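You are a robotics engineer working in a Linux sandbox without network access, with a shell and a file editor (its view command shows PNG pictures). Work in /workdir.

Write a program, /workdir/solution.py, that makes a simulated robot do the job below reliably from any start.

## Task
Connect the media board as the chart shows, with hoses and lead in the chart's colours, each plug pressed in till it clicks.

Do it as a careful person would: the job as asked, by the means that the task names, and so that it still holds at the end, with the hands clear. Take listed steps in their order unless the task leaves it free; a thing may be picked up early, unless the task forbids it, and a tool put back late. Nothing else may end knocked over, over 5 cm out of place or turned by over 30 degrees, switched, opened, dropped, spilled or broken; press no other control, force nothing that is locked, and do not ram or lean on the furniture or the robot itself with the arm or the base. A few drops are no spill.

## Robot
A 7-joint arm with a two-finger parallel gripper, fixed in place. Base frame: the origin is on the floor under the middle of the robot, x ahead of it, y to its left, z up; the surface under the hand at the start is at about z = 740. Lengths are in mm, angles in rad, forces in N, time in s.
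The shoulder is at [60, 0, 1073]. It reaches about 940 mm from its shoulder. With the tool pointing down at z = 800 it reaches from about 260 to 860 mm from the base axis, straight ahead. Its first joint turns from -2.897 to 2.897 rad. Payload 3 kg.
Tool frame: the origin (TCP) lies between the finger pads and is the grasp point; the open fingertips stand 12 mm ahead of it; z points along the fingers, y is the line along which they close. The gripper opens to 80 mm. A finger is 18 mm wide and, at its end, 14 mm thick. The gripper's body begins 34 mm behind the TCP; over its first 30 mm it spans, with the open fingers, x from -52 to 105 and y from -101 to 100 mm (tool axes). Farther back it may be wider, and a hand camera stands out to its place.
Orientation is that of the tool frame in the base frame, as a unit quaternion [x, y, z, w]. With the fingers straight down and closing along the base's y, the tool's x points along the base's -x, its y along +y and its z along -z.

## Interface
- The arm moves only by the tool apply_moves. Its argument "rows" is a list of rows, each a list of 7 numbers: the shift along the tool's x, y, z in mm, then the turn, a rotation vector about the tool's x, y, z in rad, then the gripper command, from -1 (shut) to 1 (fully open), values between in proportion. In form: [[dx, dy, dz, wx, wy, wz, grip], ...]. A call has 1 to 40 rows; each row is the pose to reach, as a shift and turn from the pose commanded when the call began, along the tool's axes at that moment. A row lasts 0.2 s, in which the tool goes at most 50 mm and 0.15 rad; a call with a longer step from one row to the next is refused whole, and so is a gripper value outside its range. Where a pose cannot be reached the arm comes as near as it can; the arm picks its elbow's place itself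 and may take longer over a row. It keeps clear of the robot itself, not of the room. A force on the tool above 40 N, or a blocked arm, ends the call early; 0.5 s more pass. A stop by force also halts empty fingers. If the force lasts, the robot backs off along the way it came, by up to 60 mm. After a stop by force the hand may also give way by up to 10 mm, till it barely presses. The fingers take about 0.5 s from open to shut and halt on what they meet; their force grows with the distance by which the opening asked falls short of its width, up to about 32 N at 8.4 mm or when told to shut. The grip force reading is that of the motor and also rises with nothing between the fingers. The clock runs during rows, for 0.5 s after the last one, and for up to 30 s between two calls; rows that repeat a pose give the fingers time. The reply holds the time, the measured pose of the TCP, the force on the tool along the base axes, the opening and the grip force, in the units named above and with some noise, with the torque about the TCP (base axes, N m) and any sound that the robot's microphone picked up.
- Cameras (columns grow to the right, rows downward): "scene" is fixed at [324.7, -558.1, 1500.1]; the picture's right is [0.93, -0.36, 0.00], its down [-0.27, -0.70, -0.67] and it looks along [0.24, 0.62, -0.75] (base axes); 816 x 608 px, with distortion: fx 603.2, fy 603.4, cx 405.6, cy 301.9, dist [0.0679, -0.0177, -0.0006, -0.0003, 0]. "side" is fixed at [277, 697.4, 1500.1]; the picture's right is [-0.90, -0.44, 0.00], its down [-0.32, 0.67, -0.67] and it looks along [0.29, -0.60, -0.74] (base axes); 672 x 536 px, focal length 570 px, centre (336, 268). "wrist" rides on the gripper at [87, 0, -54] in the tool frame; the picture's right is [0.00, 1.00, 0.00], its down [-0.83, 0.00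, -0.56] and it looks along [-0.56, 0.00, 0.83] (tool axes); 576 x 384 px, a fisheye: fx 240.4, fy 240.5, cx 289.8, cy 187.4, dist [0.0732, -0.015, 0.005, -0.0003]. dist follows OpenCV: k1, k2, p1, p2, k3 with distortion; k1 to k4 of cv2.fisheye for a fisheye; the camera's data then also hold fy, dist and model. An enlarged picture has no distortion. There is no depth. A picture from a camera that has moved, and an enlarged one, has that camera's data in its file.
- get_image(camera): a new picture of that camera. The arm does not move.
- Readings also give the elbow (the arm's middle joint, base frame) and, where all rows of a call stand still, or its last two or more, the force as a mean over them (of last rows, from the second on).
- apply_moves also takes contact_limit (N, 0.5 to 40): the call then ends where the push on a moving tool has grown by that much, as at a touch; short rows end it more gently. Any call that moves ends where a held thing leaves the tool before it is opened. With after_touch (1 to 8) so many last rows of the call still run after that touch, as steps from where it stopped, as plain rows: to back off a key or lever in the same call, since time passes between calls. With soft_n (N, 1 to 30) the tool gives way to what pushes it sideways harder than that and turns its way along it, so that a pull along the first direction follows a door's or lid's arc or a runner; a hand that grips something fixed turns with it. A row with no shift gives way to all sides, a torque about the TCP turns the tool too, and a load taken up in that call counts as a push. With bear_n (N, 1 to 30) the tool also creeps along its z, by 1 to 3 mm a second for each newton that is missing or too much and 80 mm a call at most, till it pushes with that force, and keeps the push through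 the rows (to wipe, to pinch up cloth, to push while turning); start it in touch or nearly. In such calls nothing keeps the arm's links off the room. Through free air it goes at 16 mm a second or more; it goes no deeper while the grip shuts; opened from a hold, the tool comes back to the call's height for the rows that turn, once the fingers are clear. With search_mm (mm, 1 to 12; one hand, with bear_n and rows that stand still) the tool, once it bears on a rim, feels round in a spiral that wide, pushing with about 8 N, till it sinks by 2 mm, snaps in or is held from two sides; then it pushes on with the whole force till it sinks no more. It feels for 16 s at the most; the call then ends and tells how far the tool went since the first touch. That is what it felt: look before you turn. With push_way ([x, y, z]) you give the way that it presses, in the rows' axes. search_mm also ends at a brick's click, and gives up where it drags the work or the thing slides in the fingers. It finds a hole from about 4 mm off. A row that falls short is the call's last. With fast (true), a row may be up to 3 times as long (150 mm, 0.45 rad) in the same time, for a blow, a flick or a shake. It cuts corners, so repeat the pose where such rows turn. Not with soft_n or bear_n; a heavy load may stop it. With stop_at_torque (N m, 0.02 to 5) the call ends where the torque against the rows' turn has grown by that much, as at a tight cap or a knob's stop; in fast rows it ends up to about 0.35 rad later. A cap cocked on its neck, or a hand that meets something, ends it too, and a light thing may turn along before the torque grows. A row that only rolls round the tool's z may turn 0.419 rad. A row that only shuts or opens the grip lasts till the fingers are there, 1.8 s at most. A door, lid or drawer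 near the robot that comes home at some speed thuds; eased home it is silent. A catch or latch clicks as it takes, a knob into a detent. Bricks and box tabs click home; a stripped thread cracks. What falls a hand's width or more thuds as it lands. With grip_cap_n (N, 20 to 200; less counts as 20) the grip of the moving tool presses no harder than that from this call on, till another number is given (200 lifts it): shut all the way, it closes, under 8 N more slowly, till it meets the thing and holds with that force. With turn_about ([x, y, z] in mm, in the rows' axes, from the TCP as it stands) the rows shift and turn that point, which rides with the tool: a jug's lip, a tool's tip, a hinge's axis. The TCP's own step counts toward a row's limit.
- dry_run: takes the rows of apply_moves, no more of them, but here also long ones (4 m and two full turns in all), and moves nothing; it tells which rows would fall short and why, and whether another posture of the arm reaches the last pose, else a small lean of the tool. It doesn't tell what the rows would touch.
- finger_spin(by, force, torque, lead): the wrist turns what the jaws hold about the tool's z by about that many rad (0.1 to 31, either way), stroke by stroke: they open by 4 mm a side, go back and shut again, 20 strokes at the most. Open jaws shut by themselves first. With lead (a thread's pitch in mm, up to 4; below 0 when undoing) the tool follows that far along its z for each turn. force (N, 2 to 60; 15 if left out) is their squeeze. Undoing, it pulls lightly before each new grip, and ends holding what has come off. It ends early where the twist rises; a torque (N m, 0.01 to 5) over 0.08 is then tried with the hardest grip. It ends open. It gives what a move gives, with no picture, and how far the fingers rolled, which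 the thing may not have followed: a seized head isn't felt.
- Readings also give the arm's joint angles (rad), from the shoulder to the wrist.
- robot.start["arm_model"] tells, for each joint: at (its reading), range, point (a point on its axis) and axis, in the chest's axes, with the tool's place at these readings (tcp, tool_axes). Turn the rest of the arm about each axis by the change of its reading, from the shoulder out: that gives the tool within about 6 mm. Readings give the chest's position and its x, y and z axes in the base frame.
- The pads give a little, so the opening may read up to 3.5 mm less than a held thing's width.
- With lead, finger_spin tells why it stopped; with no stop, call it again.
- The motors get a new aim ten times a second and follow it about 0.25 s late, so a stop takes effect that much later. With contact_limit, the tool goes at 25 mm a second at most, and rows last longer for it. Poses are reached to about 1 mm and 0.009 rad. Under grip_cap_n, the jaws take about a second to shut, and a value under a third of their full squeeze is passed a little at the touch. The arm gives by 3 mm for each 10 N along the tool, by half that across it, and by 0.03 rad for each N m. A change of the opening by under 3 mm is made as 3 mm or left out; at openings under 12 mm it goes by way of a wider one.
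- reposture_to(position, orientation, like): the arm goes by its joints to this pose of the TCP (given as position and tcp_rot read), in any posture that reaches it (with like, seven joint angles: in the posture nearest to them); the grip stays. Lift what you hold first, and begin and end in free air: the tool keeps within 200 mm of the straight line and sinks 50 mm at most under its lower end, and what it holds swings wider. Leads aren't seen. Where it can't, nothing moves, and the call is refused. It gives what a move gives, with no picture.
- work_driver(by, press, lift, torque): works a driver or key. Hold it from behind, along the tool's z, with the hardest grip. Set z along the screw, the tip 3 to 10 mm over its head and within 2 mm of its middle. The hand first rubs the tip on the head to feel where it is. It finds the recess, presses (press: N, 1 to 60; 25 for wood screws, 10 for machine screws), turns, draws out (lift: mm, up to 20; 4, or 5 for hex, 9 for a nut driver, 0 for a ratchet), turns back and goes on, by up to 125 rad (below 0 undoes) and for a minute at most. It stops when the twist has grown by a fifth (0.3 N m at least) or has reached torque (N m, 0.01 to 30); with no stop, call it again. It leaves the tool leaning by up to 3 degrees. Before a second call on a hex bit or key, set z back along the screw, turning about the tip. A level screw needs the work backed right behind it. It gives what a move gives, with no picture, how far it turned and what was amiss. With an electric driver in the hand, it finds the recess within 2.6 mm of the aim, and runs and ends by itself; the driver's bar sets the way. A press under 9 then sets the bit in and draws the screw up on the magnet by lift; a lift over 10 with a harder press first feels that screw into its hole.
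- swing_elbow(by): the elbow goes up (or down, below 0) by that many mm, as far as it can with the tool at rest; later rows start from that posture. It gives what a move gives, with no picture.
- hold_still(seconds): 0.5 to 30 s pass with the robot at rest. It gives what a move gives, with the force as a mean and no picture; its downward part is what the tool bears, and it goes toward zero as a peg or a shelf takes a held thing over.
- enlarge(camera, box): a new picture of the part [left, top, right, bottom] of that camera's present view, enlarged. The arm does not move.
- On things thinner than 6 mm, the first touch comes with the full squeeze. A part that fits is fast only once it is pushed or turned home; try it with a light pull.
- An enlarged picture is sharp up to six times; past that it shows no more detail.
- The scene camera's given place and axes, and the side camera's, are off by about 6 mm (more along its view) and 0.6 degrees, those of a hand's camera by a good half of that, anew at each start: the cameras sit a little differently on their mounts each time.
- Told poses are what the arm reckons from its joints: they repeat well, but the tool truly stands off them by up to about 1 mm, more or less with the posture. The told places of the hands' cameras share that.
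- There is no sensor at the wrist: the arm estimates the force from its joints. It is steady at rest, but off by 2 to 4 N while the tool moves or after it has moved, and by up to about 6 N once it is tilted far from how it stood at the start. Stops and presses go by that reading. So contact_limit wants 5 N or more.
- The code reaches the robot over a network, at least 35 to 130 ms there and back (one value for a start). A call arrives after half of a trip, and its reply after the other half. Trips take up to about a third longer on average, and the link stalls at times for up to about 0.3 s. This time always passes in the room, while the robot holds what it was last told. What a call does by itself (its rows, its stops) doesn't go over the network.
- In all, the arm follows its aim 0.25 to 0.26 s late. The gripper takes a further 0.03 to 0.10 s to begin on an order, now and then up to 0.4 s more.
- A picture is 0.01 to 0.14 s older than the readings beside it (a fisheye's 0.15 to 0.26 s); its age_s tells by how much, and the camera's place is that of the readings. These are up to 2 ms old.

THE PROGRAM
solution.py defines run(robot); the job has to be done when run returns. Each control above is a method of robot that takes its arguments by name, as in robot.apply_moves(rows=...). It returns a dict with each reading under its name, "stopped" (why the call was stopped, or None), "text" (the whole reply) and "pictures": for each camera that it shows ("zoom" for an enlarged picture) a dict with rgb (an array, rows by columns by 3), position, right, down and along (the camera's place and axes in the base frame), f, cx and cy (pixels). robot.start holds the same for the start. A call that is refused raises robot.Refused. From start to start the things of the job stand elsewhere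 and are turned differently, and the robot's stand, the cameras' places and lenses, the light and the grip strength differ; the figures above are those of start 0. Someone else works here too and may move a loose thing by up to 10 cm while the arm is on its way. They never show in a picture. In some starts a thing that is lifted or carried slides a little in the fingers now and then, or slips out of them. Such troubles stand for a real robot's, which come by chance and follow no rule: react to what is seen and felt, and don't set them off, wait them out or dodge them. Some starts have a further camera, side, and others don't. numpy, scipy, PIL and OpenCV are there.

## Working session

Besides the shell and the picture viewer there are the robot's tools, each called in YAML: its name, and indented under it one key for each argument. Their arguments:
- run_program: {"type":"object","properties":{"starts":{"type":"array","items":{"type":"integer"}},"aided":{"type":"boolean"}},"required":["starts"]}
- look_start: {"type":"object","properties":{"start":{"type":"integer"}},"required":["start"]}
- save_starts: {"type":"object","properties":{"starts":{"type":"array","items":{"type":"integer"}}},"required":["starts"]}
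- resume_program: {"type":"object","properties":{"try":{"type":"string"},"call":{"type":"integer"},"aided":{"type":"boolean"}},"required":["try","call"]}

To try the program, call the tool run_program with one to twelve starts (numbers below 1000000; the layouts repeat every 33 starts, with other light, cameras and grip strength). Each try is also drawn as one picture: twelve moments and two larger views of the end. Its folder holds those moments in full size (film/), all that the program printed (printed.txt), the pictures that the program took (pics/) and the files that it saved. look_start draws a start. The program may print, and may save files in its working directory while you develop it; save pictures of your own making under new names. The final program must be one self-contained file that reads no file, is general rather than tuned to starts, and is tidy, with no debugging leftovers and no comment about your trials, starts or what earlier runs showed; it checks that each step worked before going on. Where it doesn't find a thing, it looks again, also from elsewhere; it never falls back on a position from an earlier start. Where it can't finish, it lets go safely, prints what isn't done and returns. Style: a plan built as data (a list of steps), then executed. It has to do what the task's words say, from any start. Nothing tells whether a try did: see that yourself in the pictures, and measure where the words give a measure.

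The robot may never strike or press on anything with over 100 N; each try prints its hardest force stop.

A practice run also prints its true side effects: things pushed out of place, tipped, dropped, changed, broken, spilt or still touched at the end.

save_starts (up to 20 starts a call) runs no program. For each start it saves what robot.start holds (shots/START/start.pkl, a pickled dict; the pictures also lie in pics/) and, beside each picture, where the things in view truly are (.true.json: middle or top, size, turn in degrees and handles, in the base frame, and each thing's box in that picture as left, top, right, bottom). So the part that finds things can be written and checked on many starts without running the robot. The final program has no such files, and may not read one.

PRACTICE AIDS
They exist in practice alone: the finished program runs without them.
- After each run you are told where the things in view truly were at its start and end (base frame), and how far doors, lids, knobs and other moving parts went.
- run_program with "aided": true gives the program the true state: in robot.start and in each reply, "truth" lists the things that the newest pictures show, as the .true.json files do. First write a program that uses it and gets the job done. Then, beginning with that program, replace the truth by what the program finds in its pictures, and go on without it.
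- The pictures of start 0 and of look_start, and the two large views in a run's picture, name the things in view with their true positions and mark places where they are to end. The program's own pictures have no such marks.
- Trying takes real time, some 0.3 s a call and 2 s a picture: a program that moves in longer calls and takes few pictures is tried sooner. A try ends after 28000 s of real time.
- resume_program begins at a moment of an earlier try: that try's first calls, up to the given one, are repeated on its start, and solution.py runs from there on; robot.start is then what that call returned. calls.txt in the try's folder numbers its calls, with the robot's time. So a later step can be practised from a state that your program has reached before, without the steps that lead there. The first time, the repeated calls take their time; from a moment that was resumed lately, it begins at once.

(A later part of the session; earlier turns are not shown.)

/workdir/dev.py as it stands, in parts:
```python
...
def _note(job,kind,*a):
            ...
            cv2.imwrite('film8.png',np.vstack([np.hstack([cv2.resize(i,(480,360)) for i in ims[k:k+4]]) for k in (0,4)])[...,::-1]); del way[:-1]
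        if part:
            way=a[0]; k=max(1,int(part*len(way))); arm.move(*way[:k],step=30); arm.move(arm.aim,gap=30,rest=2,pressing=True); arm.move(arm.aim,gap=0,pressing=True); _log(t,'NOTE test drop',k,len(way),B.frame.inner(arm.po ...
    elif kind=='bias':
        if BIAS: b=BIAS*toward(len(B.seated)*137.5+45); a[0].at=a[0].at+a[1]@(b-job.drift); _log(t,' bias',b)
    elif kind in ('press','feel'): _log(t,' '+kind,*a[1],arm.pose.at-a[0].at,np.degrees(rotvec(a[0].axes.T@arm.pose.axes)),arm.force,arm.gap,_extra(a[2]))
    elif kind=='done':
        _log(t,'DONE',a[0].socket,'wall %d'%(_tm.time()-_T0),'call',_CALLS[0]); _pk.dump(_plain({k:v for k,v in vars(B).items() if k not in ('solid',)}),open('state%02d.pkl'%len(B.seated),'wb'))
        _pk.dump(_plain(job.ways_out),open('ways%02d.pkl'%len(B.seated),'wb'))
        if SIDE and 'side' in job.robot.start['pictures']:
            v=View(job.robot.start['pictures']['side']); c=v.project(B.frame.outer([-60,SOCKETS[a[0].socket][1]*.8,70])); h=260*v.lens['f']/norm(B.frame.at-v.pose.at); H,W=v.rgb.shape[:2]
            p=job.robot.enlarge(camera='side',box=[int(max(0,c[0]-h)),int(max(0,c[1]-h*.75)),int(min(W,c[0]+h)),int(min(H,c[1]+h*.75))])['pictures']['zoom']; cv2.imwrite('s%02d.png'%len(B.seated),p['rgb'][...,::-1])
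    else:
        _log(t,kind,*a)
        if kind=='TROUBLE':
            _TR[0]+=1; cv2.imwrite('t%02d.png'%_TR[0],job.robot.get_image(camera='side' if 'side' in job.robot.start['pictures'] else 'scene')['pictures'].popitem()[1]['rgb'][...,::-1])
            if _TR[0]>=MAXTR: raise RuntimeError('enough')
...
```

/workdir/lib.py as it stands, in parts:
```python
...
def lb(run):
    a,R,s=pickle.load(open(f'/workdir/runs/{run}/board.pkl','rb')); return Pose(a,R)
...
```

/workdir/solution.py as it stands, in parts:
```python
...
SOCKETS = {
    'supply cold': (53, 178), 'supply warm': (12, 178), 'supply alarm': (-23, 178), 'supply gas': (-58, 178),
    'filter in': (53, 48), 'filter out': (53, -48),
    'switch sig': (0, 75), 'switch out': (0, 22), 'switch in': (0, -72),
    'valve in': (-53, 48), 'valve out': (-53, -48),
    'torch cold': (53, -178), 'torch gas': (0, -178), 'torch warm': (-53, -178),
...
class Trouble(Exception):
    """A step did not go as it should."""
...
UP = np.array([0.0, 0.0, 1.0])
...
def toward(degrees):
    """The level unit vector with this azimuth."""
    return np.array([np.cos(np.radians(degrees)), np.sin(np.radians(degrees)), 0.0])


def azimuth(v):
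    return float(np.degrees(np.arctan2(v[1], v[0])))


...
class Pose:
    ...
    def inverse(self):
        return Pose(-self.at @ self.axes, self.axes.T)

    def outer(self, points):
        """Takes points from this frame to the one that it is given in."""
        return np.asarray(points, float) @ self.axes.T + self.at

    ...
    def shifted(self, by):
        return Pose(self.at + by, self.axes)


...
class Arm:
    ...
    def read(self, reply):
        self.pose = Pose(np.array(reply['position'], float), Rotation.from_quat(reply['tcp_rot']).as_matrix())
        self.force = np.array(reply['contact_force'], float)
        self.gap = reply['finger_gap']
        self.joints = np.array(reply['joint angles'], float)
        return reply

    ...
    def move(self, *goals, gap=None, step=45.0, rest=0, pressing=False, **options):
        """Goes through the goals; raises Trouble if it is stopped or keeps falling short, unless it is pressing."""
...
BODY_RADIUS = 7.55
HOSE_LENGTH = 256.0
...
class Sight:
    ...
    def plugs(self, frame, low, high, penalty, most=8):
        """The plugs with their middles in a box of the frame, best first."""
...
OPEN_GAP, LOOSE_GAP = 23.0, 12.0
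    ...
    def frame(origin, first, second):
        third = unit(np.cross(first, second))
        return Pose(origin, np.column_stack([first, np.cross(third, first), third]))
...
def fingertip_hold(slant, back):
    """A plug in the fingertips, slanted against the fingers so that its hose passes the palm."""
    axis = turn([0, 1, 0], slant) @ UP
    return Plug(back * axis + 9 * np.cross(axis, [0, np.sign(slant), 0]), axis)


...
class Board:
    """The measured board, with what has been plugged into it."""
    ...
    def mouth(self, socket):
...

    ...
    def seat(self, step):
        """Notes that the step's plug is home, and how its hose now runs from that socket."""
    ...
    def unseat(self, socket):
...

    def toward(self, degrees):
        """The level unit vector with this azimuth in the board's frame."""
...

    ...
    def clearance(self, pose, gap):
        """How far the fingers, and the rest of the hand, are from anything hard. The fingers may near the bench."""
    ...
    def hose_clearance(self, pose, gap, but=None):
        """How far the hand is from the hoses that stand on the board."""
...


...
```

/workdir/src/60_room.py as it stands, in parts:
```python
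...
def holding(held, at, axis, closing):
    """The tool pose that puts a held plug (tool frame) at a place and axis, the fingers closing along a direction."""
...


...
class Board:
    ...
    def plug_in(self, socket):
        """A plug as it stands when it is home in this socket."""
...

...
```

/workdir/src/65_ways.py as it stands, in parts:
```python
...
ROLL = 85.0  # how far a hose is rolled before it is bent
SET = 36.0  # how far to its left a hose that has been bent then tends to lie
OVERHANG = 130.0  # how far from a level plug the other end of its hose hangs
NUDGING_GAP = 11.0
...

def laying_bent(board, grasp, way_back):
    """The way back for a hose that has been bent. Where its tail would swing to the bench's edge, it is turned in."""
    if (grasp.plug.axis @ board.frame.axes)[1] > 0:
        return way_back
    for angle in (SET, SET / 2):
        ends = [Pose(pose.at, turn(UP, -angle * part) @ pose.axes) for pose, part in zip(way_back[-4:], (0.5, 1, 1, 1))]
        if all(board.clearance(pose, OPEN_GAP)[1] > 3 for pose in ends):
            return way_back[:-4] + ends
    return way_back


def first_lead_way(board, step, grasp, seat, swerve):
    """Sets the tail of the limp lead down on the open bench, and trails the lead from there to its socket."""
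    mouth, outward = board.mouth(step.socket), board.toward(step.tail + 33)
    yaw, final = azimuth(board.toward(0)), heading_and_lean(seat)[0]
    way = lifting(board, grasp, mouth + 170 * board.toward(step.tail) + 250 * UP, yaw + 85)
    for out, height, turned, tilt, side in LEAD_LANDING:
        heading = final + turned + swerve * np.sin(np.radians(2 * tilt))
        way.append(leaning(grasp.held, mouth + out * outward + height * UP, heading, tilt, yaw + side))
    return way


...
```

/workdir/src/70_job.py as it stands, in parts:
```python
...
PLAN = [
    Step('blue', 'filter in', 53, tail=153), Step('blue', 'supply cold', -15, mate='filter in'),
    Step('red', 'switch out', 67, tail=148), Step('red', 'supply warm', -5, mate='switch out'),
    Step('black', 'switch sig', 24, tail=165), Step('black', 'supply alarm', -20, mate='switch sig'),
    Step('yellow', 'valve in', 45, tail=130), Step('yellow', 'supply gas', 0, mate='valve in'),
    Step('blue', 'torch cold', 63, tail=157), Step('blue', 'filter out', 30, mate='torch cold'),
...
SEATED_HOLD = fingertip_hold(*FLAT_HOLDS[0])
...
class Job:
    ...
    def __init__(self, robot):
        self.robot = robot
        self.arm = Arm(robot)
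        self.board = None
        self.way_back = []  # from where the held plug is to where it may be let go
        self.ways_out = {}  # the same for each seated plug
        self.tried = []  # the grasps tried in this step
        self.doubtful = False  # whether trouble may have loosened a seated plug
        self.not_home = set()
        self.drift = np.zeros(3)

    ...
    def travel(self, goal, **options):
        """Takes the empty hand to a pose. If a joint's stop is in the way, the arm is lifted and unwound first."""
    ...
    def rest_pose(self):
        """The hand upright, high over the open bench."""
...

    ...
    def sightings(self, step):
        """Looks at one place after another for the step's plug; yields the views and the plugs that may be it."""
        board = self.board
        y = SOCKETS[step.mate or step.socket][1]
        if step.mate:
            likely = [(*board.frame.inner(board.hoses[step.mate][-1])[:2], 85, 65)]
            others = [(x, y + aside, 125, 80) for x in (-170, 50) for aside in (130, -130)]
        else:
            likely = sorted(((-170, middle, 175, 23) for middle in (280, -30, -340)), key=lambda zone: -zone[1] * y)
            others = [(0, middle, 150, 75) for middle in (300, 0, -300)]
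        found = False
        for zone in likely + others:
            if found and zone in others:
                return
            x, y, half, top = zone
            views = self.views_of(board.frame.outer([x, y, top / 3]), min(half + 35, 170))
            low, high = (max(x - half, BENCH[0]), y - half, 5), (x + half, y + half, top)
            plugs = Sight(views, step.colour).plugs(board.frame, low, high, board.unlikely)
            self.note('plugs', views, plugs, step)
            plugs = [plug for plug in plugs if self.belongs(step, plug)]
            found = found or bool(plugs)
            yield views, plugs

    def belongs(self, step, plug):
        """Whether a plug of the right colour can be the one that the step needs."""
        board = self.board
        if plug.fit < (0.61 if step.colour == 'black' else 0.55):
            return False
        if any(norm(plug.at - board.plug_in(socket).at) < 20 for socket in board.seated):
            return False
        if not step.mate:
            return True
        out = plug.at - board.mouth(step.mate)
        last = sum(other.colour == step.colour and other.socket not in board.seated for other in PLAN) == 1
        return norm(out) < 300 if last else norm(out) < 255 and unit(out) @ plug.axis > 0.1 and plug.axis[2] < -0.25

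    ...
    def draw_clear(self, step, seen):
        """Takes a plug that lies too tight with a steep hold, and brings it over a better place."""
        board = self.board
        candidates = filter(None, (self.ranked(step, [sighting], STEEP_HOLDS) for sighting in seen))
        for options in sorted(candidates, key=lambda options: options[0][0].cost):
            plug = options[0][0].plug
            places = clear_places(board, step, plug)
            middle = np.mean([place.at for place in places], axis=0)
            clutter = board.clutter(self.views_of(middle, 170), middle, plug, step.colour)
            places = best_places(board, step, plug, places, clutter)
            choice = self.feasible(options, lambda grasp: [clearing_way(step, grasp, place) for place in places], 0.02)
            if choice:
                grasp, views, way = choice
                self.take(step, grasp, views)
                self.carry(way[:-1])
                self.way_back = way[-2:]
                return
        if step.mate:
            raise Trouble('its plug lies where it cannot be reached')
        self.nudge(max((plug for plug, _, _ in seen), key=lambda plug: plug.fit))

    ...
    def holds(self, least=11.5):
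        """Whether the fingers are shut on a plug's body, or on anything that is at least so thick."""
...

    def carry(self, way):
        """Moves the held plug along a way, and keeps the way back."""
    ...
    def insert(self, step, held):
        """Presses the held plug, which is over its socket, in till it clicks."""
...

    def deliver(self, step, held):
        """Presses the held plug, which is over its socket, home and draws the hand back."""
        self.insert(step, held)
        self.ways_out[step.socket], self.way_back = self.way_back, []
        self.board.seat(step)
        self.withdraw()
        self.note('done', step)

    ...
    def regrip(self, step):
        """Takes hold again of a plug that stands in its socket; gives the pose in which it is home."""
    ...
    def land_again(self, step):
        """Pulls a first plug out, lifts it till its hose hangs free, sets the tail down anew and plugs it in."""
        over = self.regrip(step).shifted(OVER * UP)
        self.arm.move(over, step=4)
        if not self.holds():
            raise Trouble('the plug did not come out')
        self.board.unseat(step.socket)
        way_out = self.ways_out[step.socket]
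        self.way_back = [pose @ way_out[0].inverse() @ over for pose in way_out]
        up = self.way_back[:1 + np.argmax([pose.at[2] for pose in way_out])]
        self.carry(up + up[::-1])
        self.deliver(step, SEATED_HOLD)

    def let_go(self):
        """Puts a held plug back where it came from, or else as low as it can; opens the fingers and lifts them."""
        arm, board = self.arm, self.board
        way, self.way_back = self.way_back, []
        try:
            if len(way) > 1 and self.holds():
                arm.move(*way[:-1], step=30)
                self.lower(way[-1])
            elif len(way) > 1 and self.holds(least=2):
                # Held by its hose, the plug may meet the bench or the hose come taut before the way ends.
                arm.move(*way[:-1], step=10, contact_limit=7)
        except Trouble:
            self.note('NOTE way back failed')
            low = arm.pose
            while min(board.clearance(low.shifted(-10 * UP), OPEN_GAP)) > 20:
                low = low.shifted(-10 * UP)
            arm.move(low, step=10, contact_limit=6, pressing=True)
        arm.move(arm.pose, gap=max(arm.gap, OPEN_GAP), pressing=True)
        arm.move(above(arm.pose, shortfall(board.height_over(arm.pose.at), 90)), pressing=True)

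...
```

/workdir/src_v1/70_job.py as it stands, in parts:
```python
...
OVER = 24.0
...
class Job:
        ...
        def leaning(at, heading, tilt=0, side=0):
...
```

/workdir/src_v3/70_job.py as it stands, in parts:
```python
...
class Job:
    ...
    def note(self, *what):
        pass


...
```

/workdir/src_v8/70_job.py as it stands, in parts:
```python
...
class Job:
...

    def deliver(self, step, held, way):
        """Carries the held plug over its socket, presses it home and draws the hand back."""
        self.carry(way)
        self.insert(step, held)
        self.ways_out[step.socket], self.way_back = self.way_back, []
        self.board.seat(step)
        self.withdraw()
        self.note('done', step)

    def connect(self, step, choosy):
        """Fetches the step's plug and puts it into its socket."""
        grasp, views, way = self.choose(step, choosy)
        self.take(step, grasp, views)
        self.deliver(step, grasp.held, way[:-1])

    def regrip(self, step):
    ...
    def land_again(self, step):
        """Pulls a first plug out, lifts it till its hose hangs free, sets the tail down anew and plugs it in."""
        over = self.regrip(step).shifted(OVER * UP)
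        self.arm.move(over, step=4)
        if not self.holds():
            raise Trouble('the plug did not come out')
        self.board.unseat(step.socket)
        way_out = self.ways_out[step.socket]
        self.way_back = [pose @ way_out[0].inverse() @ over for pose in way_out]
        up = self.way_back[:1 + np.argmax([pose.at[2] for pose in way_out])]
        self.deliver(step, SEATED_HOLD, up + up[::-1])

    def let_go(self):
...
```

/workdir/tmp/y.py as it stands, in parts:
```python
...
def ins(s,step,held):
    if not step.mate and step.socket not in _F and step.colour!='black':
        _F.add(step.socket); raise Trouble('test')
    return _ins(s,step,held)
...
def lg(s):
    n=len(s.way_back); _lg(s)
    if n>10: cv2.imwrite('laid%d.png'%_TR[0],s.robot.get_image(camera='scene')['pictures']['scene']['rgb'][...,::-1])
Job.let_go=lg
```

View /workdir/tmp/a.png

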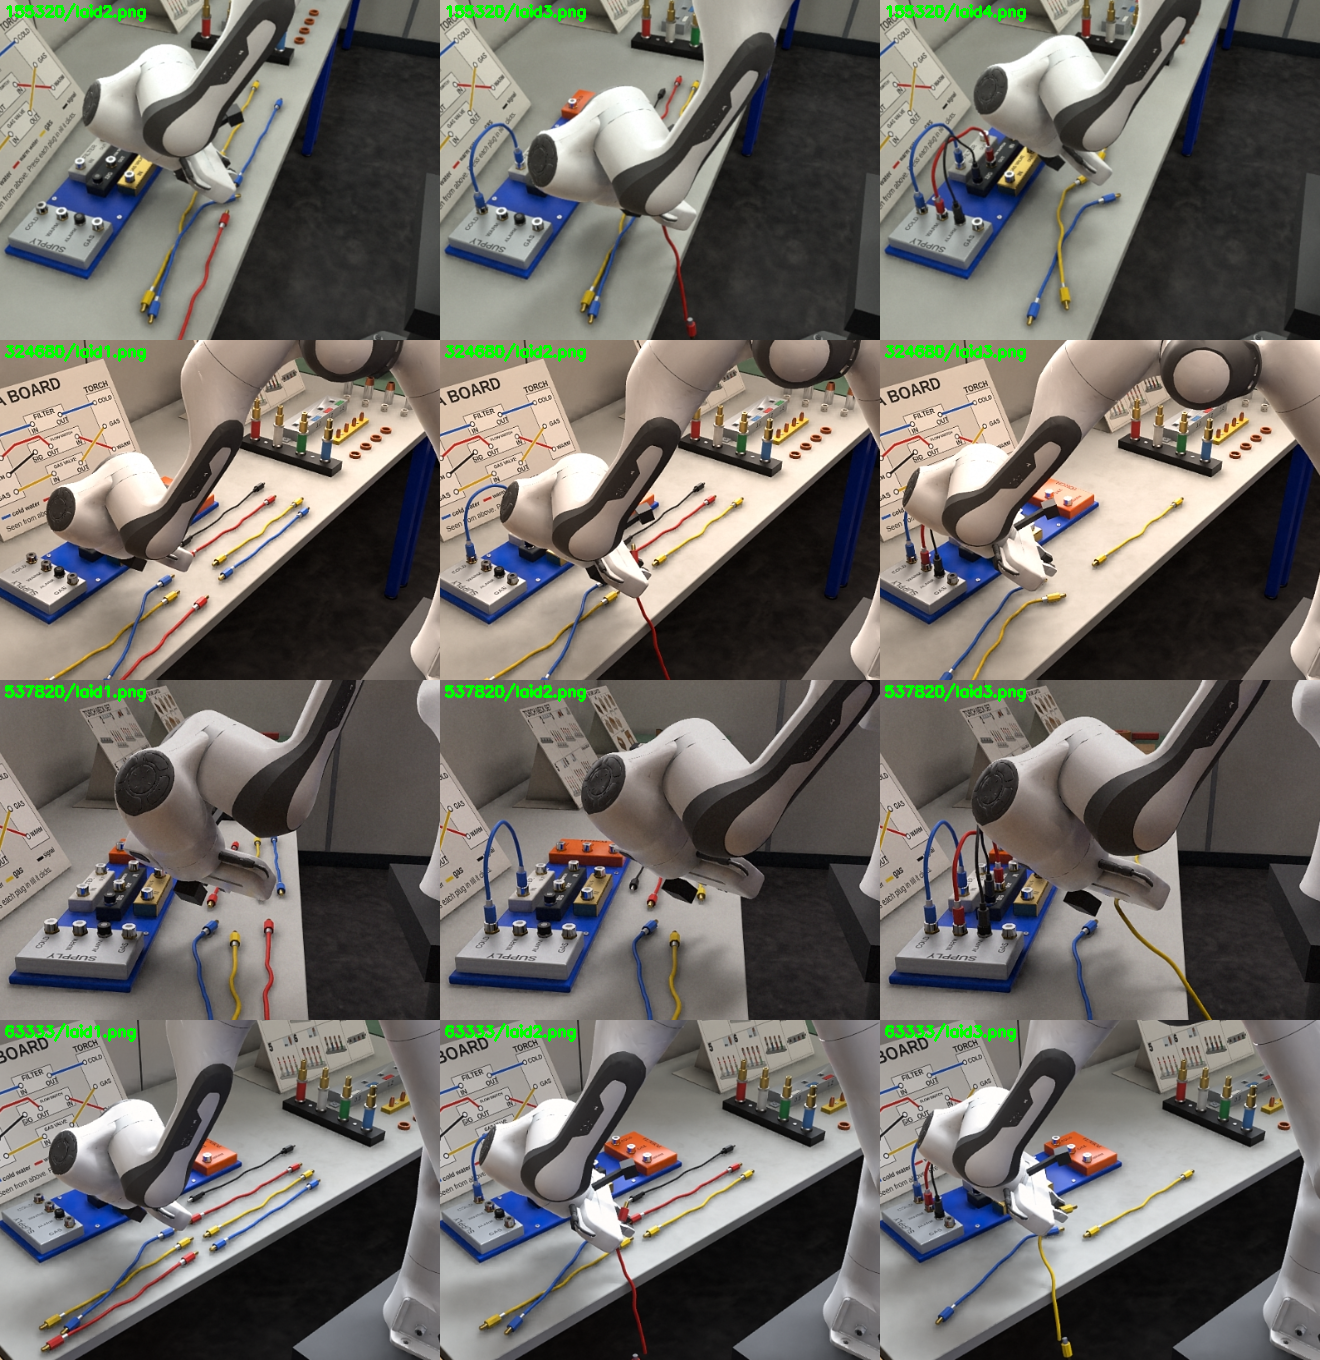

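```bash
cd /workdir && python3 - <<'E'
def sub(p,a,b):
    s=open(p).read(); assert s.count(a)==1,(p,a); open(p,'w').write(s.replace(a,b))
J='src/70_job.py'
sub(J,"""    def deliver(self, step, held):
        \"\"\"Presses the held plug, which is over its socket, home and draws the hand back.\"\"\"
        self.insert(step, held)
        self.ways_out[step.socket], self.way_back = self.way_back, []
""","""    def deliver(self, step, held, way):
        \"\"\"Carries the held plug over its socket, presses it home and draws the hand back.\"\"\"
        self.carry(way)
        self.ways_out[step.socket] = self.way_back
        if not step.mate and step.colour != 'black':
            self.way_back = laying_way(self.board, step, held)
        self.insert(step, held)
        self.way_back = []
""")
sub(J,"""        self.carry(way[:-1])
        if not step.mate and step.colour != 'black':
            self.way_back = laying_bent(self.board, grasp, self.way_back)
        self.deliver(step, grasp.held)
""","""        self.deliver(step, grasp.held, way[:-1])
""")
sub(J,"""        self.carry(up + up[::-1])
        self.deliver(step, SEATED_HOLD)
""","""        self.deliver(step, SEATED_HOLD, up + up[::-1])
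""")
sub(J,"self.ways_out = {}  # the same for each seated plug","self.ways_out = {}  # from each seated plug's socket back to where it was taken")
sub(J,"Puts a held plug back where it came from, or else as low as it can;","Lays a held plug down by the way back, or else as low as it can;")
W='src/65_ways.py'
s=open(W).read(); a=s.index("def laying_bent("); b=s.index("def first_lead_way(")
s=s[:a]+'''def laying_way(board, step, held):
    """Lays a hose's first plug down from over its socket. The tail stays on the bench, well away from its edge."""
    y = SOCKETS[step.socket][1] + 200 * toward(step.tail)[1] - HOSE_LENGTH
    begin, end = board.mouth(step.socket) + 85 * UP, board.frame.outer([-205, y, BODY_RADIUS + 1.5])
    way = []
    for onward, down, tilt in ((0, 0, 0), (0.5, -0.3, 15), (0.9, -0.2, 50), (1, 0.2, 80), (1, 0.75, 90), (1, 1, 90)):
        heading = azimuth(board.toward(np.interp(onward, [0, 1], [step.heading, 60])))
        way.append(leaning(held, begin + (end - begin) * [onward, onward, down], heading, tilt, heading))
    return way


'''+s[b:]
s=s.replace("SET = 36.0  # how far to its left a hose that has been bent then tends to lie\n","")
open(W,'w').write(s)
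E
cat > t43.py <<'E'
from lib import *
B=Board(lb('051_start155320'))
for st in PLAN:
    if not st.mate and st.colour!='black':
        for h in ((37,7),(40,8),(51,8)):
            W=laying_way(B,st,fingertip_hold(*h))
            print(st.socket,h,[tuple(int(c) for c in B.clearance(p,OPEN_GAP))+(int(min(99,B.hose_clearance(p,15))),) for p in W])
    B.seat(st)
E
python3 t43.py
python3 - <<'E'
s=open('/workdir/tmp/y.py').read()
a=s.index('_gr=');b=s.index('_lg=')
s=s[:a]+s[b:]
s=s.replace("if n>10: cv2","if n==6: s.travel(s.rest_pose()); cv2").replace("s.robot.get_image(camera='scene')['pictures']['scene']","s.robot.get_image(camera='wrist')['pictures']['wrist']")
open('/workdir/tmp/y.py','w').write(s)
E
./b.sh MAXTR=16 SIDE=False HEAR=0; cat tmp/y.py >> solution.py
```

```text
filter in (37, 7) [(22, 22, 99), (22, 22, 99), (22, 22, 99), (22, 22, 99), (22, 22, 99), (8, 4, 99)]
filter in (40, 8) [(22, 22, 99), (22, 22, 99), (22, 22, 99), (22, 22, 99), (22, 22, 99), (8, 7, 99)]
filter in (51, 8) [(22, 22, 99), (22, 22, 99), (22, 22, 99), (22, 22, 99), (22, 22, 99), (8, 21, 99)]
switch out (37, 7) [(22, 22, 45), (22, 22, 99), (22, 22, 99), (22, 22, 99), (22, 22, 90), (8, 4, 89)]
switch out (40, 8) [(22, 22, 45), (22, 22, 99), (22, 22, 99), (22, 22, 99), (22, 22, 94), (8, 7, 92)]
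switch out (51, 8) [(22, 22, 45), (22, 22, 99), (22, 22, 99), (22, 22, 99), (22, 22, 99), (8, 21, 99)]
valve in (37, 7) [(22, 22, 32), (22, 22, 99), (22, 22, 99), (22, 22, 83), (22, 22, 28), (8, 2, 40)]
valve in (40, 8) [(22, 22, 31), (22, 22, 99), (22, 22, 99), (22, 22, 93), (22, 22, 28), (8, 6, 41)]
valve in (51, 8) [(22, 22, 31), (22, 22, 99), (22, 22, 99), (22, 22, 99), (22, 22, 55), (8, 16, 46)]
torch cold (37, 7) [(22, 22, 99), (22, 22, 99), (22, 22, 99), (22, 22, 99), (22, 22, 99), (8, 4, 99)]
torch cold (40, 8) [(22, 22, 99), (22, 22, 99), (22, 22, 99), (22, 22, 99), (22, 22, 99), (8, 7, 99)]
torch cold (51, 8) [(22, 22, 99), (22, 22, 99), (22, 22, 99), (22, 22, 99), (22, 22, 99), (8, 21, 99)]
switch in (37, 7) [(22, 22, 6), (22, 22, 99), (22, 22, 99), (22, 22, 99), (22, 22, 52), (8, 2, 43)]
switch in (40, 8) [(22, 22, 8), (22, 22, 99), (22, 22, 99), (22, 22, 99), (22, 22, 62), (8, 6, 51)]
switch in (51, 8) [(22, 22, 12), (22, 22, 99), (22, 22, 99), (22, 22, 99), (22, 22, 99), (8, 15, 92)]
torch gas (37, 7) [(22, 22, 32), (22, 22, 99), (22, 22, 99), (22, 22, 99), (22, 22, 87), (8, 4, 79)]
torch gas (40, 8) [(22, 22, 32), (22, 22, 99), (22, 22, 99), (22, 22, 99), (22, 22, 92), (8, 7, 86)]
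torch gas (51, 8) [(22, 22, 32), (22, 22, 99), (22, 22, 99), (22, 22, 99), (22, 22, 99), (8, 21, 99)]
```

run_program:
  starts: [155320,537820,114]
  aided: false

```text
start 155320: the program ran to its end; ended at 917 s after 578 calls; force stops 0; side effects: none; picture: runs/055_start155320/film.png
truly, at the start (base frame, mm): blue hose middle [506.0, -111.0, 744.0]; blue hose plug middle [509.0, 38.0, 747.0], turned 178.0 degrees; blue hose plug middle [502.0, -261.0, 747.0], turned 177.0 degrees; blue hose middle [652.0, 279.0, 744.0]; blue hose plug middle [668.0, 428.0, 747.0], turned 173.0 degrees; blue hose plug middle [635.0, 131.0, 747.0], turned 172.0 degrees; red hose middle [489.0, 295.0, 744.0]; red hose plug middle [478.0, 444.0, 747.0], turned -174.0 degrees; red hose plug middle [499.0, 146.0, 747.0], turned -175.0 degrees; red hose middle [612.0, -176.0, 744.0]; red hose plug middle [601.0, -27.0, 747.0], turned -174.0 degrees; red hose plug middle [623.0, -325.0, 747.0], turned -175.0 degrees; yellow hose middle [566.0, 206.0, 744.0]; yellow hose plug middle [555.0, 356.0, 747.0], turned -175.0 degrees; yellow hose plug middle [577.0, 57.0, 747.0], turned -176.0 degrees; yellow hose middle [571.0, -169.0, 744.0]
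truly, at the end (base frame, mm): blue hose middle [799.0, 207.0, 879.0]; blue hose plug middle [798.0, 138.0, 803.0], turned 53.0 degrees; blue hose plug middle [798.0, 268.0, 803.0], turned -153.0 degrees; blue hose middle [796.0, -19.0, 879.0]; blue hose plug middle [798.0, -88.0, 803.0], turned 109.0 degrees; blue hose plug middle [798.0, 42.0, 803.0], turned -121.0 degrees; red hose middle [750.0, 194.0, 874.0]; red hose plug middle [757.0, 268.0, 803.0], turned 65.0 degrees; red hose plug middle [745.0, 112.0, 803.0], turned -113.0 degrees; red hose middle [713.0, -27.0, 879.0]; red hose plug middle [746.0, 18.0, 803.0], turned 42.0 degrees; red hose plug middle [692.0, -88.0, 803.0], turned -96.0 degrees; yellow hose middle [705.0, 212.0, 866.0]; yellow hose plug middle [687.0, 269.0, 803.0], turned 52.0 degrees; yellow hose plug middle [692.0, 138.0, 803.0], turned -136.0 degrees; yellow hose middle [719.0, -20.0, 877.0]
filter in: its plug had to be moved clear first.
filter in: test.
switch out: test.
supply warm: the fingers did not get the plug.
valve in: test.
torch cold: test.
switch in: test.
switch in: the hand met something beside the plug.
torch gas: test.
All plugs have clicked and are home.

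start 537820: the program ran to its end; ended at 803 s after 537 calls; force stops 0; side effects: mb yellow5 b is still touched; picture: runs/055_start537820/film.png
truly, at the start (base frame, mm): blue hose middle [389.0, -99.0, 744.0]; blue hose plug middle [380.0, 50.0, 747.0], turned -177.0 degrees; blue hose plug middle [398.0, -248.0, 747.0], turned -178.0 degrees; blue hose middle [539.0, 360.0, 744.0]; blue hose plug middle [591.0, 500.0, 747.0], turned 159.0 degrees; blue hose plug middle [488.0, 220.0, 747.0], turned 158.0 degrees; red hose middle [395.0, 354.0, 744.0]; red hose plug middle [391.0, 503.0, 747.0], turned -177.0 degrees; red hose plug middle [398.0, 204.0, 747.0], turned -178.0 degrees; red hose middle [489.0, -30.0, 744.0]; red hose plug middle [496.0, 119.0, 747.0], turned 179.0 degrees; red hose plug middle [482.0, -180.0, 747.0], turned 178.0 degrees; yellow hose middle [447.0, 360.0, 744.0]; yellow hose plug middle [447.0, 509.0, 747.0], turned -179.0 degrees; yellow hose plug middle [448.0, 210.0, 747.0], turned -180.0 degrees; yellow hose middle [425.0, -72.0, 744.0]
truly, at the end (base frame, mm): blue hose middle [698.0, 256.0, 879.0]; blue hose plug middle [698.0, 188.0, 803.0], turned 54.0 degrees; blue hose plug middle [698.0, 318.0, 803.0], turned -150.0 degrees; blue hose middle [692.0, 31.0, 878.0]; blue hose plug middle [698.0, 92.0, 803.0], turned 99.0 degrees; blue hose plug middle [698.0, -38.0, 803.0], turned -115.0 degrees; red hose middle [677.0, 146.0, 846.0]; red hose plug middle [645.0, 68.0, 803.0], turned -143.0 degrees; red hose plug middle [723.0, 245.0, 765.0], turned -82.0 degrees; red hose middle [651.0, 243.0, 874.0]; red hose plug middle [657.0, 318.0, 803.0], turned 38.0 degrees; red hose plug middle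 [645.0, 162.0, 803.0], turned -109.0 degrees; yellow hose middle [572.0, 279.0, 829.0]; yellow hose plug middle [556.0, 395.0, 755.0], turned -41.0 degrees; yellow hose plug middle [592.0, 188.0, 803.0], turned -120.0 degrees; yellow hose middle [576.0, 21.0, 853.0]
filter in: test.
switch out: test.
valve in: test.
supply gas: its plug lies where it cannot be reached.
supply gas: its plug lies where it cannot be reached.
supply gas: its plug lies where it cannot be reached.
supply gas: its plug lies where it cannot be reached.
supply gas: its plug lies where it cannot be reached.
supply gas: its plug lies where it cannot be reached.
supply gas: its plug lies where it cannot be reached.
supply gas: its plug lies where it cannot be reached.
supply gas: its plug lies where it cannot be reached.
supply gas: its plug lies where it cannot be reached.
torch cold: test.
switch in: test.
torch gas: test.

start 114: the program ran to its end; ended at 654 s after 450 calls; force stops 1, the hardest at 40 N; side effects: none; picture: runs/055_start114/film.png
truly, at the start (base frame, mm): blue hose middle [561.0, -143.0, 744.0]; blue hose plug middle [565.0, 7.0, 747.0], turned 178.0 degrees; blue hose plug middle [558.0, -292.0, 747.0], turned 177.0 degrees; blue hose middle [660.0, 343.0, 744.0]; blue hose plug middle [648.0, 492.0, 747.0], turned -176.0 degrees; blue hose plug middle [672.0, 194.0, 747.0], turned -177.0 degrees; red hose middle [560.0, 309.0, 744.0]; red hose plug middle [560.0, 459.0, 747.0], turned -178.0 degrees; red hose plug middle [560.0, 160.0, 747.0], turned -179.0 degrees; red hose middle [640.0, -77.0, 744.0]; red hose plug middle [643.0, 73.0, 747.0], turned -179.0 degrees; red hose plug middle [637.0, -226.0, 747.0], turned -180.0 degrees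; yellow hose middle [611.0, 304.0, 744.0]; yellow hose plug middle [595.0, 453.0, 747.0], turned -173.0 degrees; yellow hose plug middle [626.0, 155.0, 747.0], turned -174.0 degrees; yellow hose middle [608.0, -83.0, 744.0]
truly, at the end (base frame, mm): blue hose middle [631.0, -74.0, 750.0]; blue hose plug middle [659.0, 72.0, 748.0], turned -105.0 degrees; blue hose plug middle [585.0, -211.0, 748.0], turned -129.0 degrees; blue hose middle [784.0, 255.0, 830.0]; blue hose plug middle [703.0, 341.0, 755.0], turned 17.0 degrees; blue hose plug middle [848.0, 188.0, 803.0], turned -125.0 degrees; red hose middle [800.0, 244.0, 874.0]; red hose plug middle [807.0, 318.0, 803.0], turned 49.0 degrees; red hose plug middle [795.0, 162.0, 803.0], turned -111.0 degrees; red hose middle [639.0, -76.0, 744.0]; red hose plug middle [642.0, 74.0, 747.0], turned 109.0 degrees; red hose plug middle [637.0, -226.0, 747.0], turned 175.0 degrees; yellow hose middle [739.0, 257.0, 878.0]; yellow hose plug middle [737.0, 318.0, 803.0], turned 60.0 degrees; yellow hose plug middle [742.0, 188.0, 803.0], turned -135.0 degrees; yellow hose middle [609.0, -86.0, 744.0]
filter in: test.
supply cold: the hand met something beside the plug.
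supply cold: the hand met something beside the plug.
supply cold: its plug lies where it cannot be reached.
supply cold: its plug lies where it cannot be reached.
supply cold: its plug lies where it cannot be reached.
supply cold: the hand met something beside the plug.
supply cold: its plug lies where it cannot be reached.
supply cold: the hand met something beside the plug.
supply cold: its plug lies where it cannot be reached.
supply cold: its plug lies where it cannot be reached.
switch out: test.
valve in: test.
torch cold: test.
torch cold: the hand met something beside the plug.
torch cold: the hand met something beside the plug.
```

```bash
cd /workdir && for s in 155320 537820 114; do echo == $s; grep -E "TROUBLE|thud|NOTE way|Error|out of reach" runs/055_start$s/log.txt | cut -c1-130; done; python3 - <<'E'
import glob,cv2,numpy as np,re
ims=[]
for f in sorted(glob.glob('/workdir/runs/055_*/laid*.png'),key=lambda f:[int(x) for x in re.findall(r'\d+',f)]):
    im=cv2.imread(f); h,w=im.shape[:2]; im=cv2.resize(im[:int(h*.7)],(480,224)); cv2.putText(im,f.split('start')[1],(4,16),0,.5,(0,255,0),2); ims.append(im)
while len(ims)%3: ims.append(ims[0]*0)
cv2.imwrite('/workdir/tmp/a.png',np.vstack([np.hstack(ims[i:i+3]) for i in range(0,len(ims),3)]))
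E
```

```text
== 155320
 60.2 TROUBLE filter in its plug had to be moved clear first 13.8
 99.3 TROUBLE filter in test 13.8
226.3 TROUBLE switch out test 14.1
293.2 TROUBLE supply warm the fingers did not get the plug 0.0
448.3 TROUBLE valve in test 14.1
568.3 TROUBLE torch cold test 14.1
677.5 TROUBLE switch in test 13.8
703.4 TROUBLE switch in the hand met something beside the plug 22.7
783.7 TROUBLE torch gas test 14.1
== 537820
 57.1 TROUBLE filter in test 13.8
175.2 TROUBLE switch out test 14.0
388.1 TROUBLE valve in test 13.8
444.2 TROUBLE supply gas its plug lies where it cannot be reached 79.8
450.6 TROUBLE supply gas its plug lies where it cannot be reached 79.8
456.9 TROUBLE supply gas its plug lies where it cannot be reached 79.8
463.3 TROUBLE supply gas its plug lies where it cannot be reached 79.8
469.6 TROUBLE supply gas its plug lies where it cannot be reached 79.8
501.1 TROUBLE supply gas its plug lies where it cannot be reached 80.1
507.5 TROUBLE supply gas its plug lies where it cannot be reached 80.1
514.0 TROUBLE supply gas its plug lies where it cannot be reached 80.1
520.3 TROUBLE supply gas its plug lies where it cannot be reached 80.1
526.7 TROUBLE supply gas its plug lies where it cannot be reached 80.1
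594.7 TROUBLE torch cold test 13.8
711.2 TROUBLE switch in test 14.0
802.5 TROUBLE torch gas test 13.8
    self.note('TROUBLE', step.socket, trouble, self.arm.gap)
    if _TR[0]>=MAXTR: raise RuntimeError('enough')
RuntimeError: enough
== 114
 54.3 TROUBLE filter in test 13.7
129.6 TROUBLE supply cold the hand met something beside the plug 22.6
144.0 TROUBLE supply cold the hand met something beside the plug 22.6
150.8 TROUBLE supply cold its plug lies where it cannot be reached 79.5
157.1 TROUBLE supply cold its plug lies where it cannot be reached 79.5
163.3 TROUBLE supply cold its plug lies where it cannot be reached 79.5
211.2 TROUBLE supply cold the hand met something beside the plug 22.6
218.0 TROUBLE supply cold its plug lies where it cannot be reached 79.9
231.9 TROUBLE supply cold the hand met something beside the plug 22.6
239.0 TROUBLE supply cold its plug lies where it cannot be reached 79.9
245.2 TROUBLE supply cold its plug lies where it cannot be reached 79.9
293.6 TROUBLE switch out test 13.7
477.7 TROUBLE valve in test 14.1
591.3 TROUBLE torch cold test 14.1
625.9 TROUBLE torch cold the hand met something beside the plug 22.6
654.4 TROUBLE torch cold the hand met something beside the plug 22.6
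    self.note('TROUBLE', step.socket, trouble, self.arm.gap)
    if _TR[0]>=MAXTR: raise RuntimeError('enough')
RuntimeError: enough
```

View /workdir/tmp/a.png

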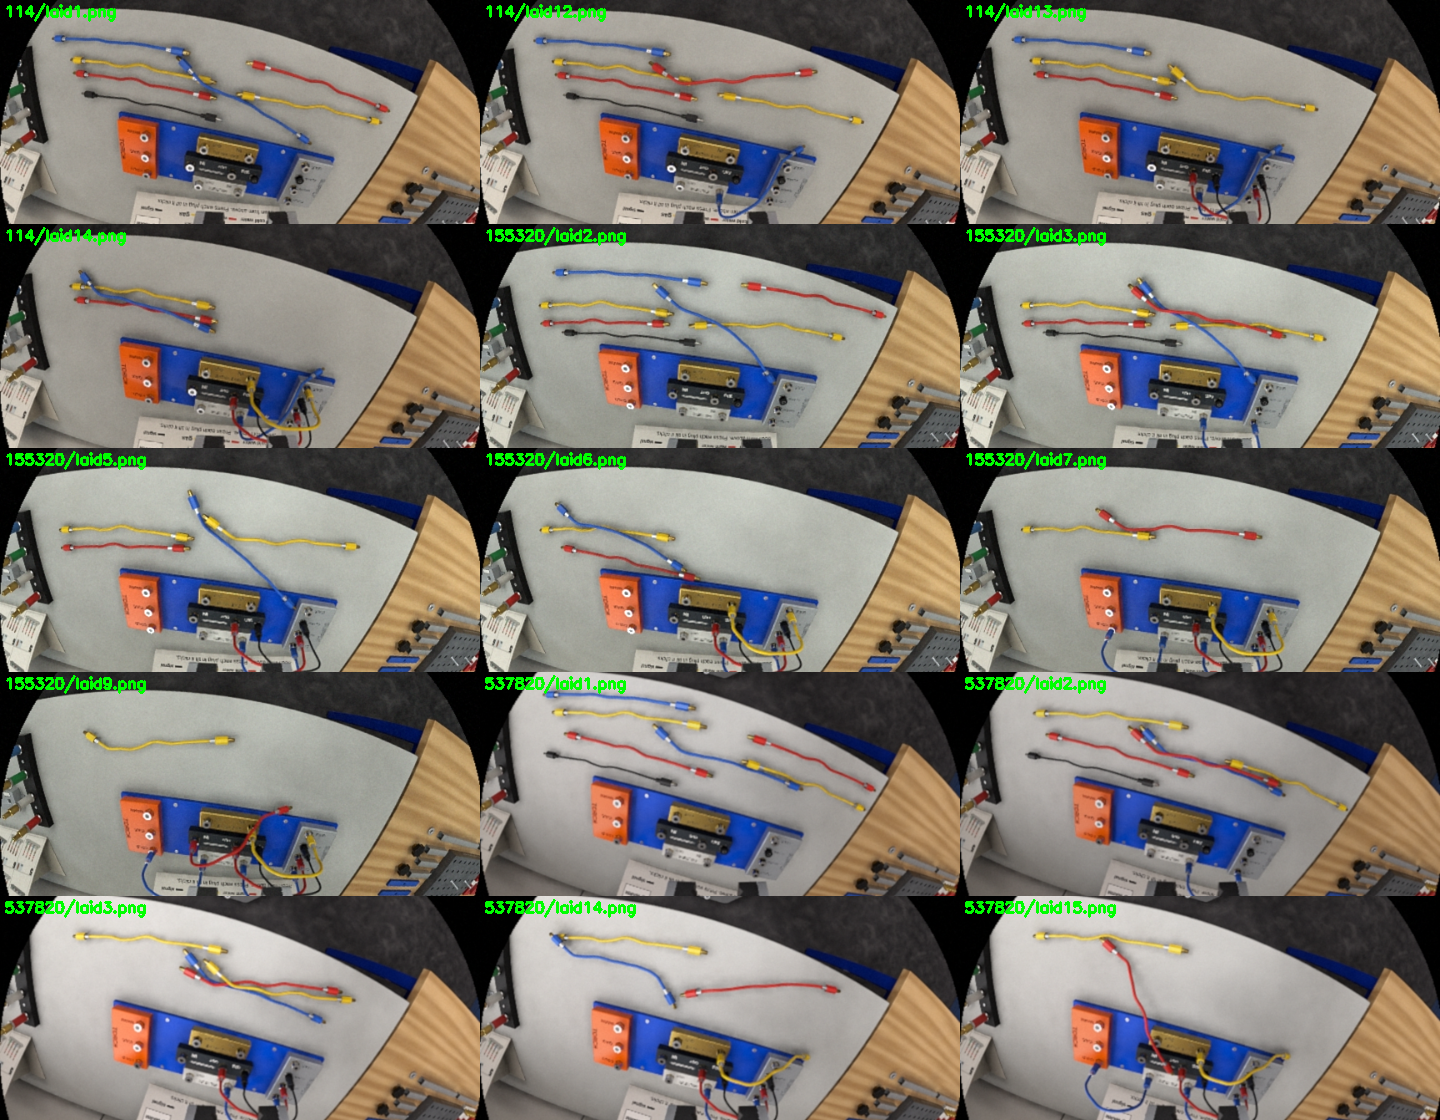

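```bash
cd /workdir && cat > t44.py <<'E'
from lib import *
B=Board(lb('051_start155320'))
for st in PLAN:
    if not st.mate:
        row=''
        for off in range(-60,61,5):
            p=holding(SEATED_HOLD,B.plug_in(st.socket).at,-UP,B.toward(st.heading+off+90))
            c=min(B.clearance(p,OPEN_GAP)); h=B.hose_clearance(p,OPEN_GAP)
            row+=('|' if off==0 else '')+('#' if c<=1 else 'h' if h<0 else '.')
        print('%-11s'%st.socket,row)
    B.seat(st)
E
python3 t44.py; sed -n '/def regrip/,/def rises/p' src/70_job.py; grep -E "plugs (yellow|blue)" runs/055_start114/log.txt | sed -n 4,16p | cut -c1-150;  grep -E "plugs (yellow)" runs/055_start537820/log.txt | sed -n 5,14p | cut -c1-150
```

```text
filter in   ####........|.############
switch out  ............|.............
switch sig  #hhhh......h|hh####hh#h##h
valve in    ............|.......hhhhhh
torch cold  ##..........|..###########
switch in   hh..........|.h#####h####h
torch gas   ............|..........hhh
    def regrip(self, step):
        """Takes hold again of a plug that stands in its socket; gives the pose in which it is home."""
        arm, board = self.arm, self.board
        ways = ([*route(board, arm.aim, withdrawal(seat)[1]), withdrawal(seat)[0], seat]
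                for seat in seats(board, step, SEATED_HOLD, step.heading, spread=90))
        way = arm.easiest([], ways, 0.0, 0.2)
        if not way:
            raise Trouble('there is no room to take its plug again')
        arm.move(*way[:-1], gap=OPEN_GAP)
        if not arm.move(way[-1], step=6, contact_limit=12, pressing=True)['stopped']:
            arm.move(arm.aim, gap=0, pressing=True)
        if not self.holds():
            self.withdraw()
            raise Trouble('the fingers did not get the plug')
        return way[-1]

    def press_again(self, step):
        """Presses a plug that has risen in its socket home again."""
        self.press(self.regrip(step).shifted(TIP_LENGTH * UP), step.socket)
        self.withdraw()

    def land_again(self, step):
        """Pulls a first plug out, lifts it till its hose hangs free, sets the tail down anew and plugs it in."""
        over = self.regrip(step).shifted(OVER * UP)
        self.arm.move(over, step=4)
        if not self.holds():
            raise Trouble('the plug did not come out')
        self.board.unseat(step.socket)
        way_out = self.ways_out[step.socket]
        self.way_back = [pose @ way_out[0].inverse() @ over for pose in way_out]
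        up = self.way_back[:1 + np.argmax([pose.at[2] for pose in way_out])]
        self.deliver(step, SEATED_HOLD, up + up[::-1])

    def let_go(self):
        """Lays a held plug down by the way back, or else as low as it can; opens the fingers and lifts them."""
        arm, board = self.arm, self.board
        way, self.way_back = self.way_back, []
        try:
            if len(way) > 1 and self.holds():
                arm.move(*way[:-1], step=30)
                self.lower(way[-1])
            elif len(way) > 1 and self.holds(least=2):
                # Held by its hose, the plug may meet the bench or the hose come taut before the way ends.
                arm.move(*way[:-1], step=10, contact_limit=7)
        except Trouble:
            self.note('NOTE way back failed')
            low = arm.pose
            while min(board.clearance(low.shifted(-10 * UP), OPEN_GAP)) > 20:
                low = low.shifted(-10 * UP)
            arm.move(low, step=10, contact_limit=6, pressing=True)
        arm.move(arm.pose, gap=max(arm.gap, OPEN_GAP), pressing=True)
        arm.move(above(arm.pose, shortfall(board.height_over(arm.pose.at), 90)), pressing=True)

    def attempt(self, action, step, **options):
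        """Runs an action on a step; after trouble the hand lets go."""
        try:
            action(step, **options)
        except (Trouble, self.robot.Refused) as trouble:
            print(f'{step.socket}: {trouble}.')
            self.note('TROUBLE', step.socket, trouble, self.arm.gap)
            self.doubtful = self.doubtful or bool(step.mate)
            self.let_go()

    def due(self, step):
        """Whether a step is still to do and can be begun."""
        return step.socket not in self.board.seated and (not step.mate or step.mate in self.board.seated)

    def persist(self, step):
        """Tries a step till it is done, a few times at the most."""
        self.tried = []
        for count in range(TRIES):
            if self.due(step):
                self.attempt(self.connect, step, choosy=not (count or step.mate))

    def carry_out(self, step):
        """Does a step. If a hose's second plug cannot be had, the hose is lifted by its first one and set down anew."""
        self.persist(step)
        if self.due(step) and step.tail is None:
            first = next(other for other in PLAN if other.socket == step.mate)
            self.attempt(self.land_again, first)
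            self.persist(first)
            self.persist(step)
        if self.doubtful:
            self.inspect()

    def rises(self):
 78.0  plugs blue [10, 11, 12] 0.71 [-108.4  159.8    6.5] 70 0
122.1  plugs blue [14, 15] 0.68 [-92.8 195.9  17.5] 115 -34 | 0.37 [-34.2  73.6  38.7] -147 3 | 0.37 [-104.5  177.6   42.5] 109 -38 | 0.36 [-77.1  74.
125.8  plugs blue [14, 15, 16] 0.72 [-92.3 196.7  16.5] 115 -34
136.4  plugs blue [17, 18] 0.68 [-92.3 195.9  16.7] 115 -34 | 0.39 [-34.1  74.   38.2] -144 1 | 0.37 [-103.6  177.9   41.3] 110 -38 | 0.34 [-81.3 152.
140.3  plugs blue [17, 18, 19] 0.72 [-91.8 196.5  15.9] 115 -34
150.8  plugs blue [20, 21] 0.68 [-92.4 196.3  16.2] 114 -35 | 0.38 [-33.2  73.6  37.5] -146 2 | 0.37 [-104.4  177.2   42.3] 109 -38 | 0.35 [-77.3  74.
157.1  plugs blue [22, 23] 0.68 [-91.9 196.3  15.8] 115 -34 | 0.38 [-101.4  181.4   36.4] 111 -36 | 0.38 [-34.1  73.1  38. ] -146 2 | 0.35 [-77.4  74.
163.3  plugs blue [24, 25] 0.69 [-91.9 196.   16.2] 115 -34 | 0.39 [-103.3  177.2   41.9] 110 -37 | 0.37 [-34.7  73.3  39.1] -145 1 | 0.33 [-81.1 157.
203.4  plugs blue [27, 28] 0.67 [-92.3 199.3  16.1] 115 -34 | 0.38 [-34.7  73.4  38.9] -145 3 | 0.37 [-102.3  183.3   37.7] 111 -36 | 0.35 [-76.4  74.
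207.2  plugs blue [27, 28, 29] 0.72 [-92.  199.8  15.6] 115 -34
218.0  plugs blue [30, 31] 0.68 [-92.2 199.2  15.8] 115 -34 | 0.38 [-104.1  179.2   43.1] 109 -37 | 0.37 [-33.8  73.4  38.6] -146 1 | 0.34 [-76.3  74.
224.0  plugs blue [32, 33] 0.68 [-92.9 198.8  17.1] 114 -34 | 0.45 [-85.5 199.6   7.1] 133 -6 | 0.39 [-33.7  73.7  37.9] -146 2 | 0.38 [-104.3  179.3 
228.1  plugs blue [32, 33, 34] 0.72 [-92.2 199.6  16. ] 115 -34
444.2  plugs yellow [54, 55] 0.64 [-91.9 247.7  18.5] 70 -38 | 0.41 [-84.9 255.7   6.3] -151 54 | 0.41 [-99.  235.2  32.6] 64 -41
450.6  plugs yellow [56, 57] 0.64 [-91.3 248.   17.7] 70 -38
456.9  plugs yellow [58, 59] 0.63 [-91.8 247.6  18.2] 70 -38
463.3  plugs yellow [60, 61] 0.64 [-91.5 247.7  17.8] 70 -38
469.6  plugs yellow [62, 63] 0.64 [-91.  248.1  17.3] 70 -38
501.1  plugs yellow [65, 66] 0.64 [-91.6 250.7  17.1] 71 -34 | 0.44 [-81.6 252.4   6.7] 140 25
507.5  plugs yellow [67, 68] 0.64 [-90.8 251.   16.2] 71 -35 | 0.44 [-81.3 252.6   6.2] 141 26
514.0  plugs yellow [69, 70] 0.65 [-91.4 250.9  16.7] 71 -35 | 0.45 [-81.8 252.4   6.7] 140 25
520.3  plugs yellow [71, 72] 0.64 [-91.5 250.6  16.8] 71 -35 | 0.44 [-82.9 251.8   7.7] 142 27
526.7  plugs yellow [73, 74] 0.64 [-91.2 250.7  16.2] 71 -35 | 0.44 [-82.2 252.2   7. ] 142 27
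```

```bash
cd /workdir && python3 - <<'E'
def sub(p,a,b):
    s=open(p).read(); assert s.count(a)==1,(p,a); open(p,'w').write(s.replace(a,b))
J='src/70_job.py'
sub(J,"""        self.ways_out = {}  # from each seated plug's socket back to where it was taken
        self.tried = []  # the grasps tried in this step
""","""        self.landings = {}  # the way by which each seated plug came down to its socket
        self.tried = []  # the grasps tried in this step
        self.last_seen = None  # this step's plug
""")
sub(J,"""        self.ways_out[step.socket] = self.way_back
        if not step.mate and step.colour != 'black':
""","""        if not step.mate:
""")
sub(J,"""        self.deliver(step, grasp.held, way[:-1])
""","""        self.landings[step.socket] = way[np.argmax([pose.at[2] for pose in way]):-1]
        self.deliver(step, grasp.held, way[:-1])
""")
sub(J,"""            found = found or bool(plugs)
""","""            if plugs:
                found, self.last_seen = True, plugs[0]
""")
sub(J,"""        self.tried = []
        for count""","""        self.tried, self.last_seen = [], None
        for count""")
s=open(J).read(); a=s.index("    def land_again("); b=s.index("    def let_go(")
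s=s[:a]+'''    def land_again(self, step):
        """Pulls a first plug out, lifts it till its hose hangs free, sets the tail down anew and plugs it in.

        On the way the plug is turned by as much as the tail was seen to miss its place.
        """
        board, landing = self.board, self.landings[step.socket]
        miss = 0.0
        if self.last_seen:
            lying = azimuth((self.last_seen.at - board.mouth(step.socket)) @ board.frame.axes) % 360
            miss = np.clip(step.tail - lying, -35, 35)
        over = self.regrip(replace(step, heading=step.heading - max(miss, 0))).shifted(OVER * UP)
        self.arm.move(over, step=4)
        if not self.holds():
            raise Trouble('the plug did not come out')
        board.unseat(step.socket)
        self.way_back = laying_way(board, step, SEATED_HOLD)
        anew = leaning(SEATED_HOLD, over.outer(SEATED_HOLD.at), azimuth(board.toward(step.heading + min(miss, 0))))
        up, down = ([pose @ landing[-1].inverse() @ end for pose in landing] for end in (over, anew))
        self.note('NOTE land again', miss)
        self.deliver(step, SEATED_HOLD, up[::-1] + down)

'''+s[b:]
open(J,'w').write(s)
E
sed -i 's/job\.ways_out/job.landings/g' dev.py; grep -n "ways_out" src/*.py
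python3 - <<'E'
s=open('/workdir/tmp/y.py').read()
s=s.replace(" and step.colour!='black'","")
s=s[:s.index('_lg=')]
open('/workdir/tmp/y2.py','w').write(s)
E
cat tmp/y2.py; ./b.sh MAXTR=40 SIDE=False HEAR=0; cat tmp/y2.py >> solution.py
```

```text
_ins=Job.insert; _F=set()
def ins(s,step,held):
    if not step.mate and step.socket not in _F:
        _F.add(step.socket); raise Trouble('test')
    return _ins(s,step,held)
Job.insert=ins
```

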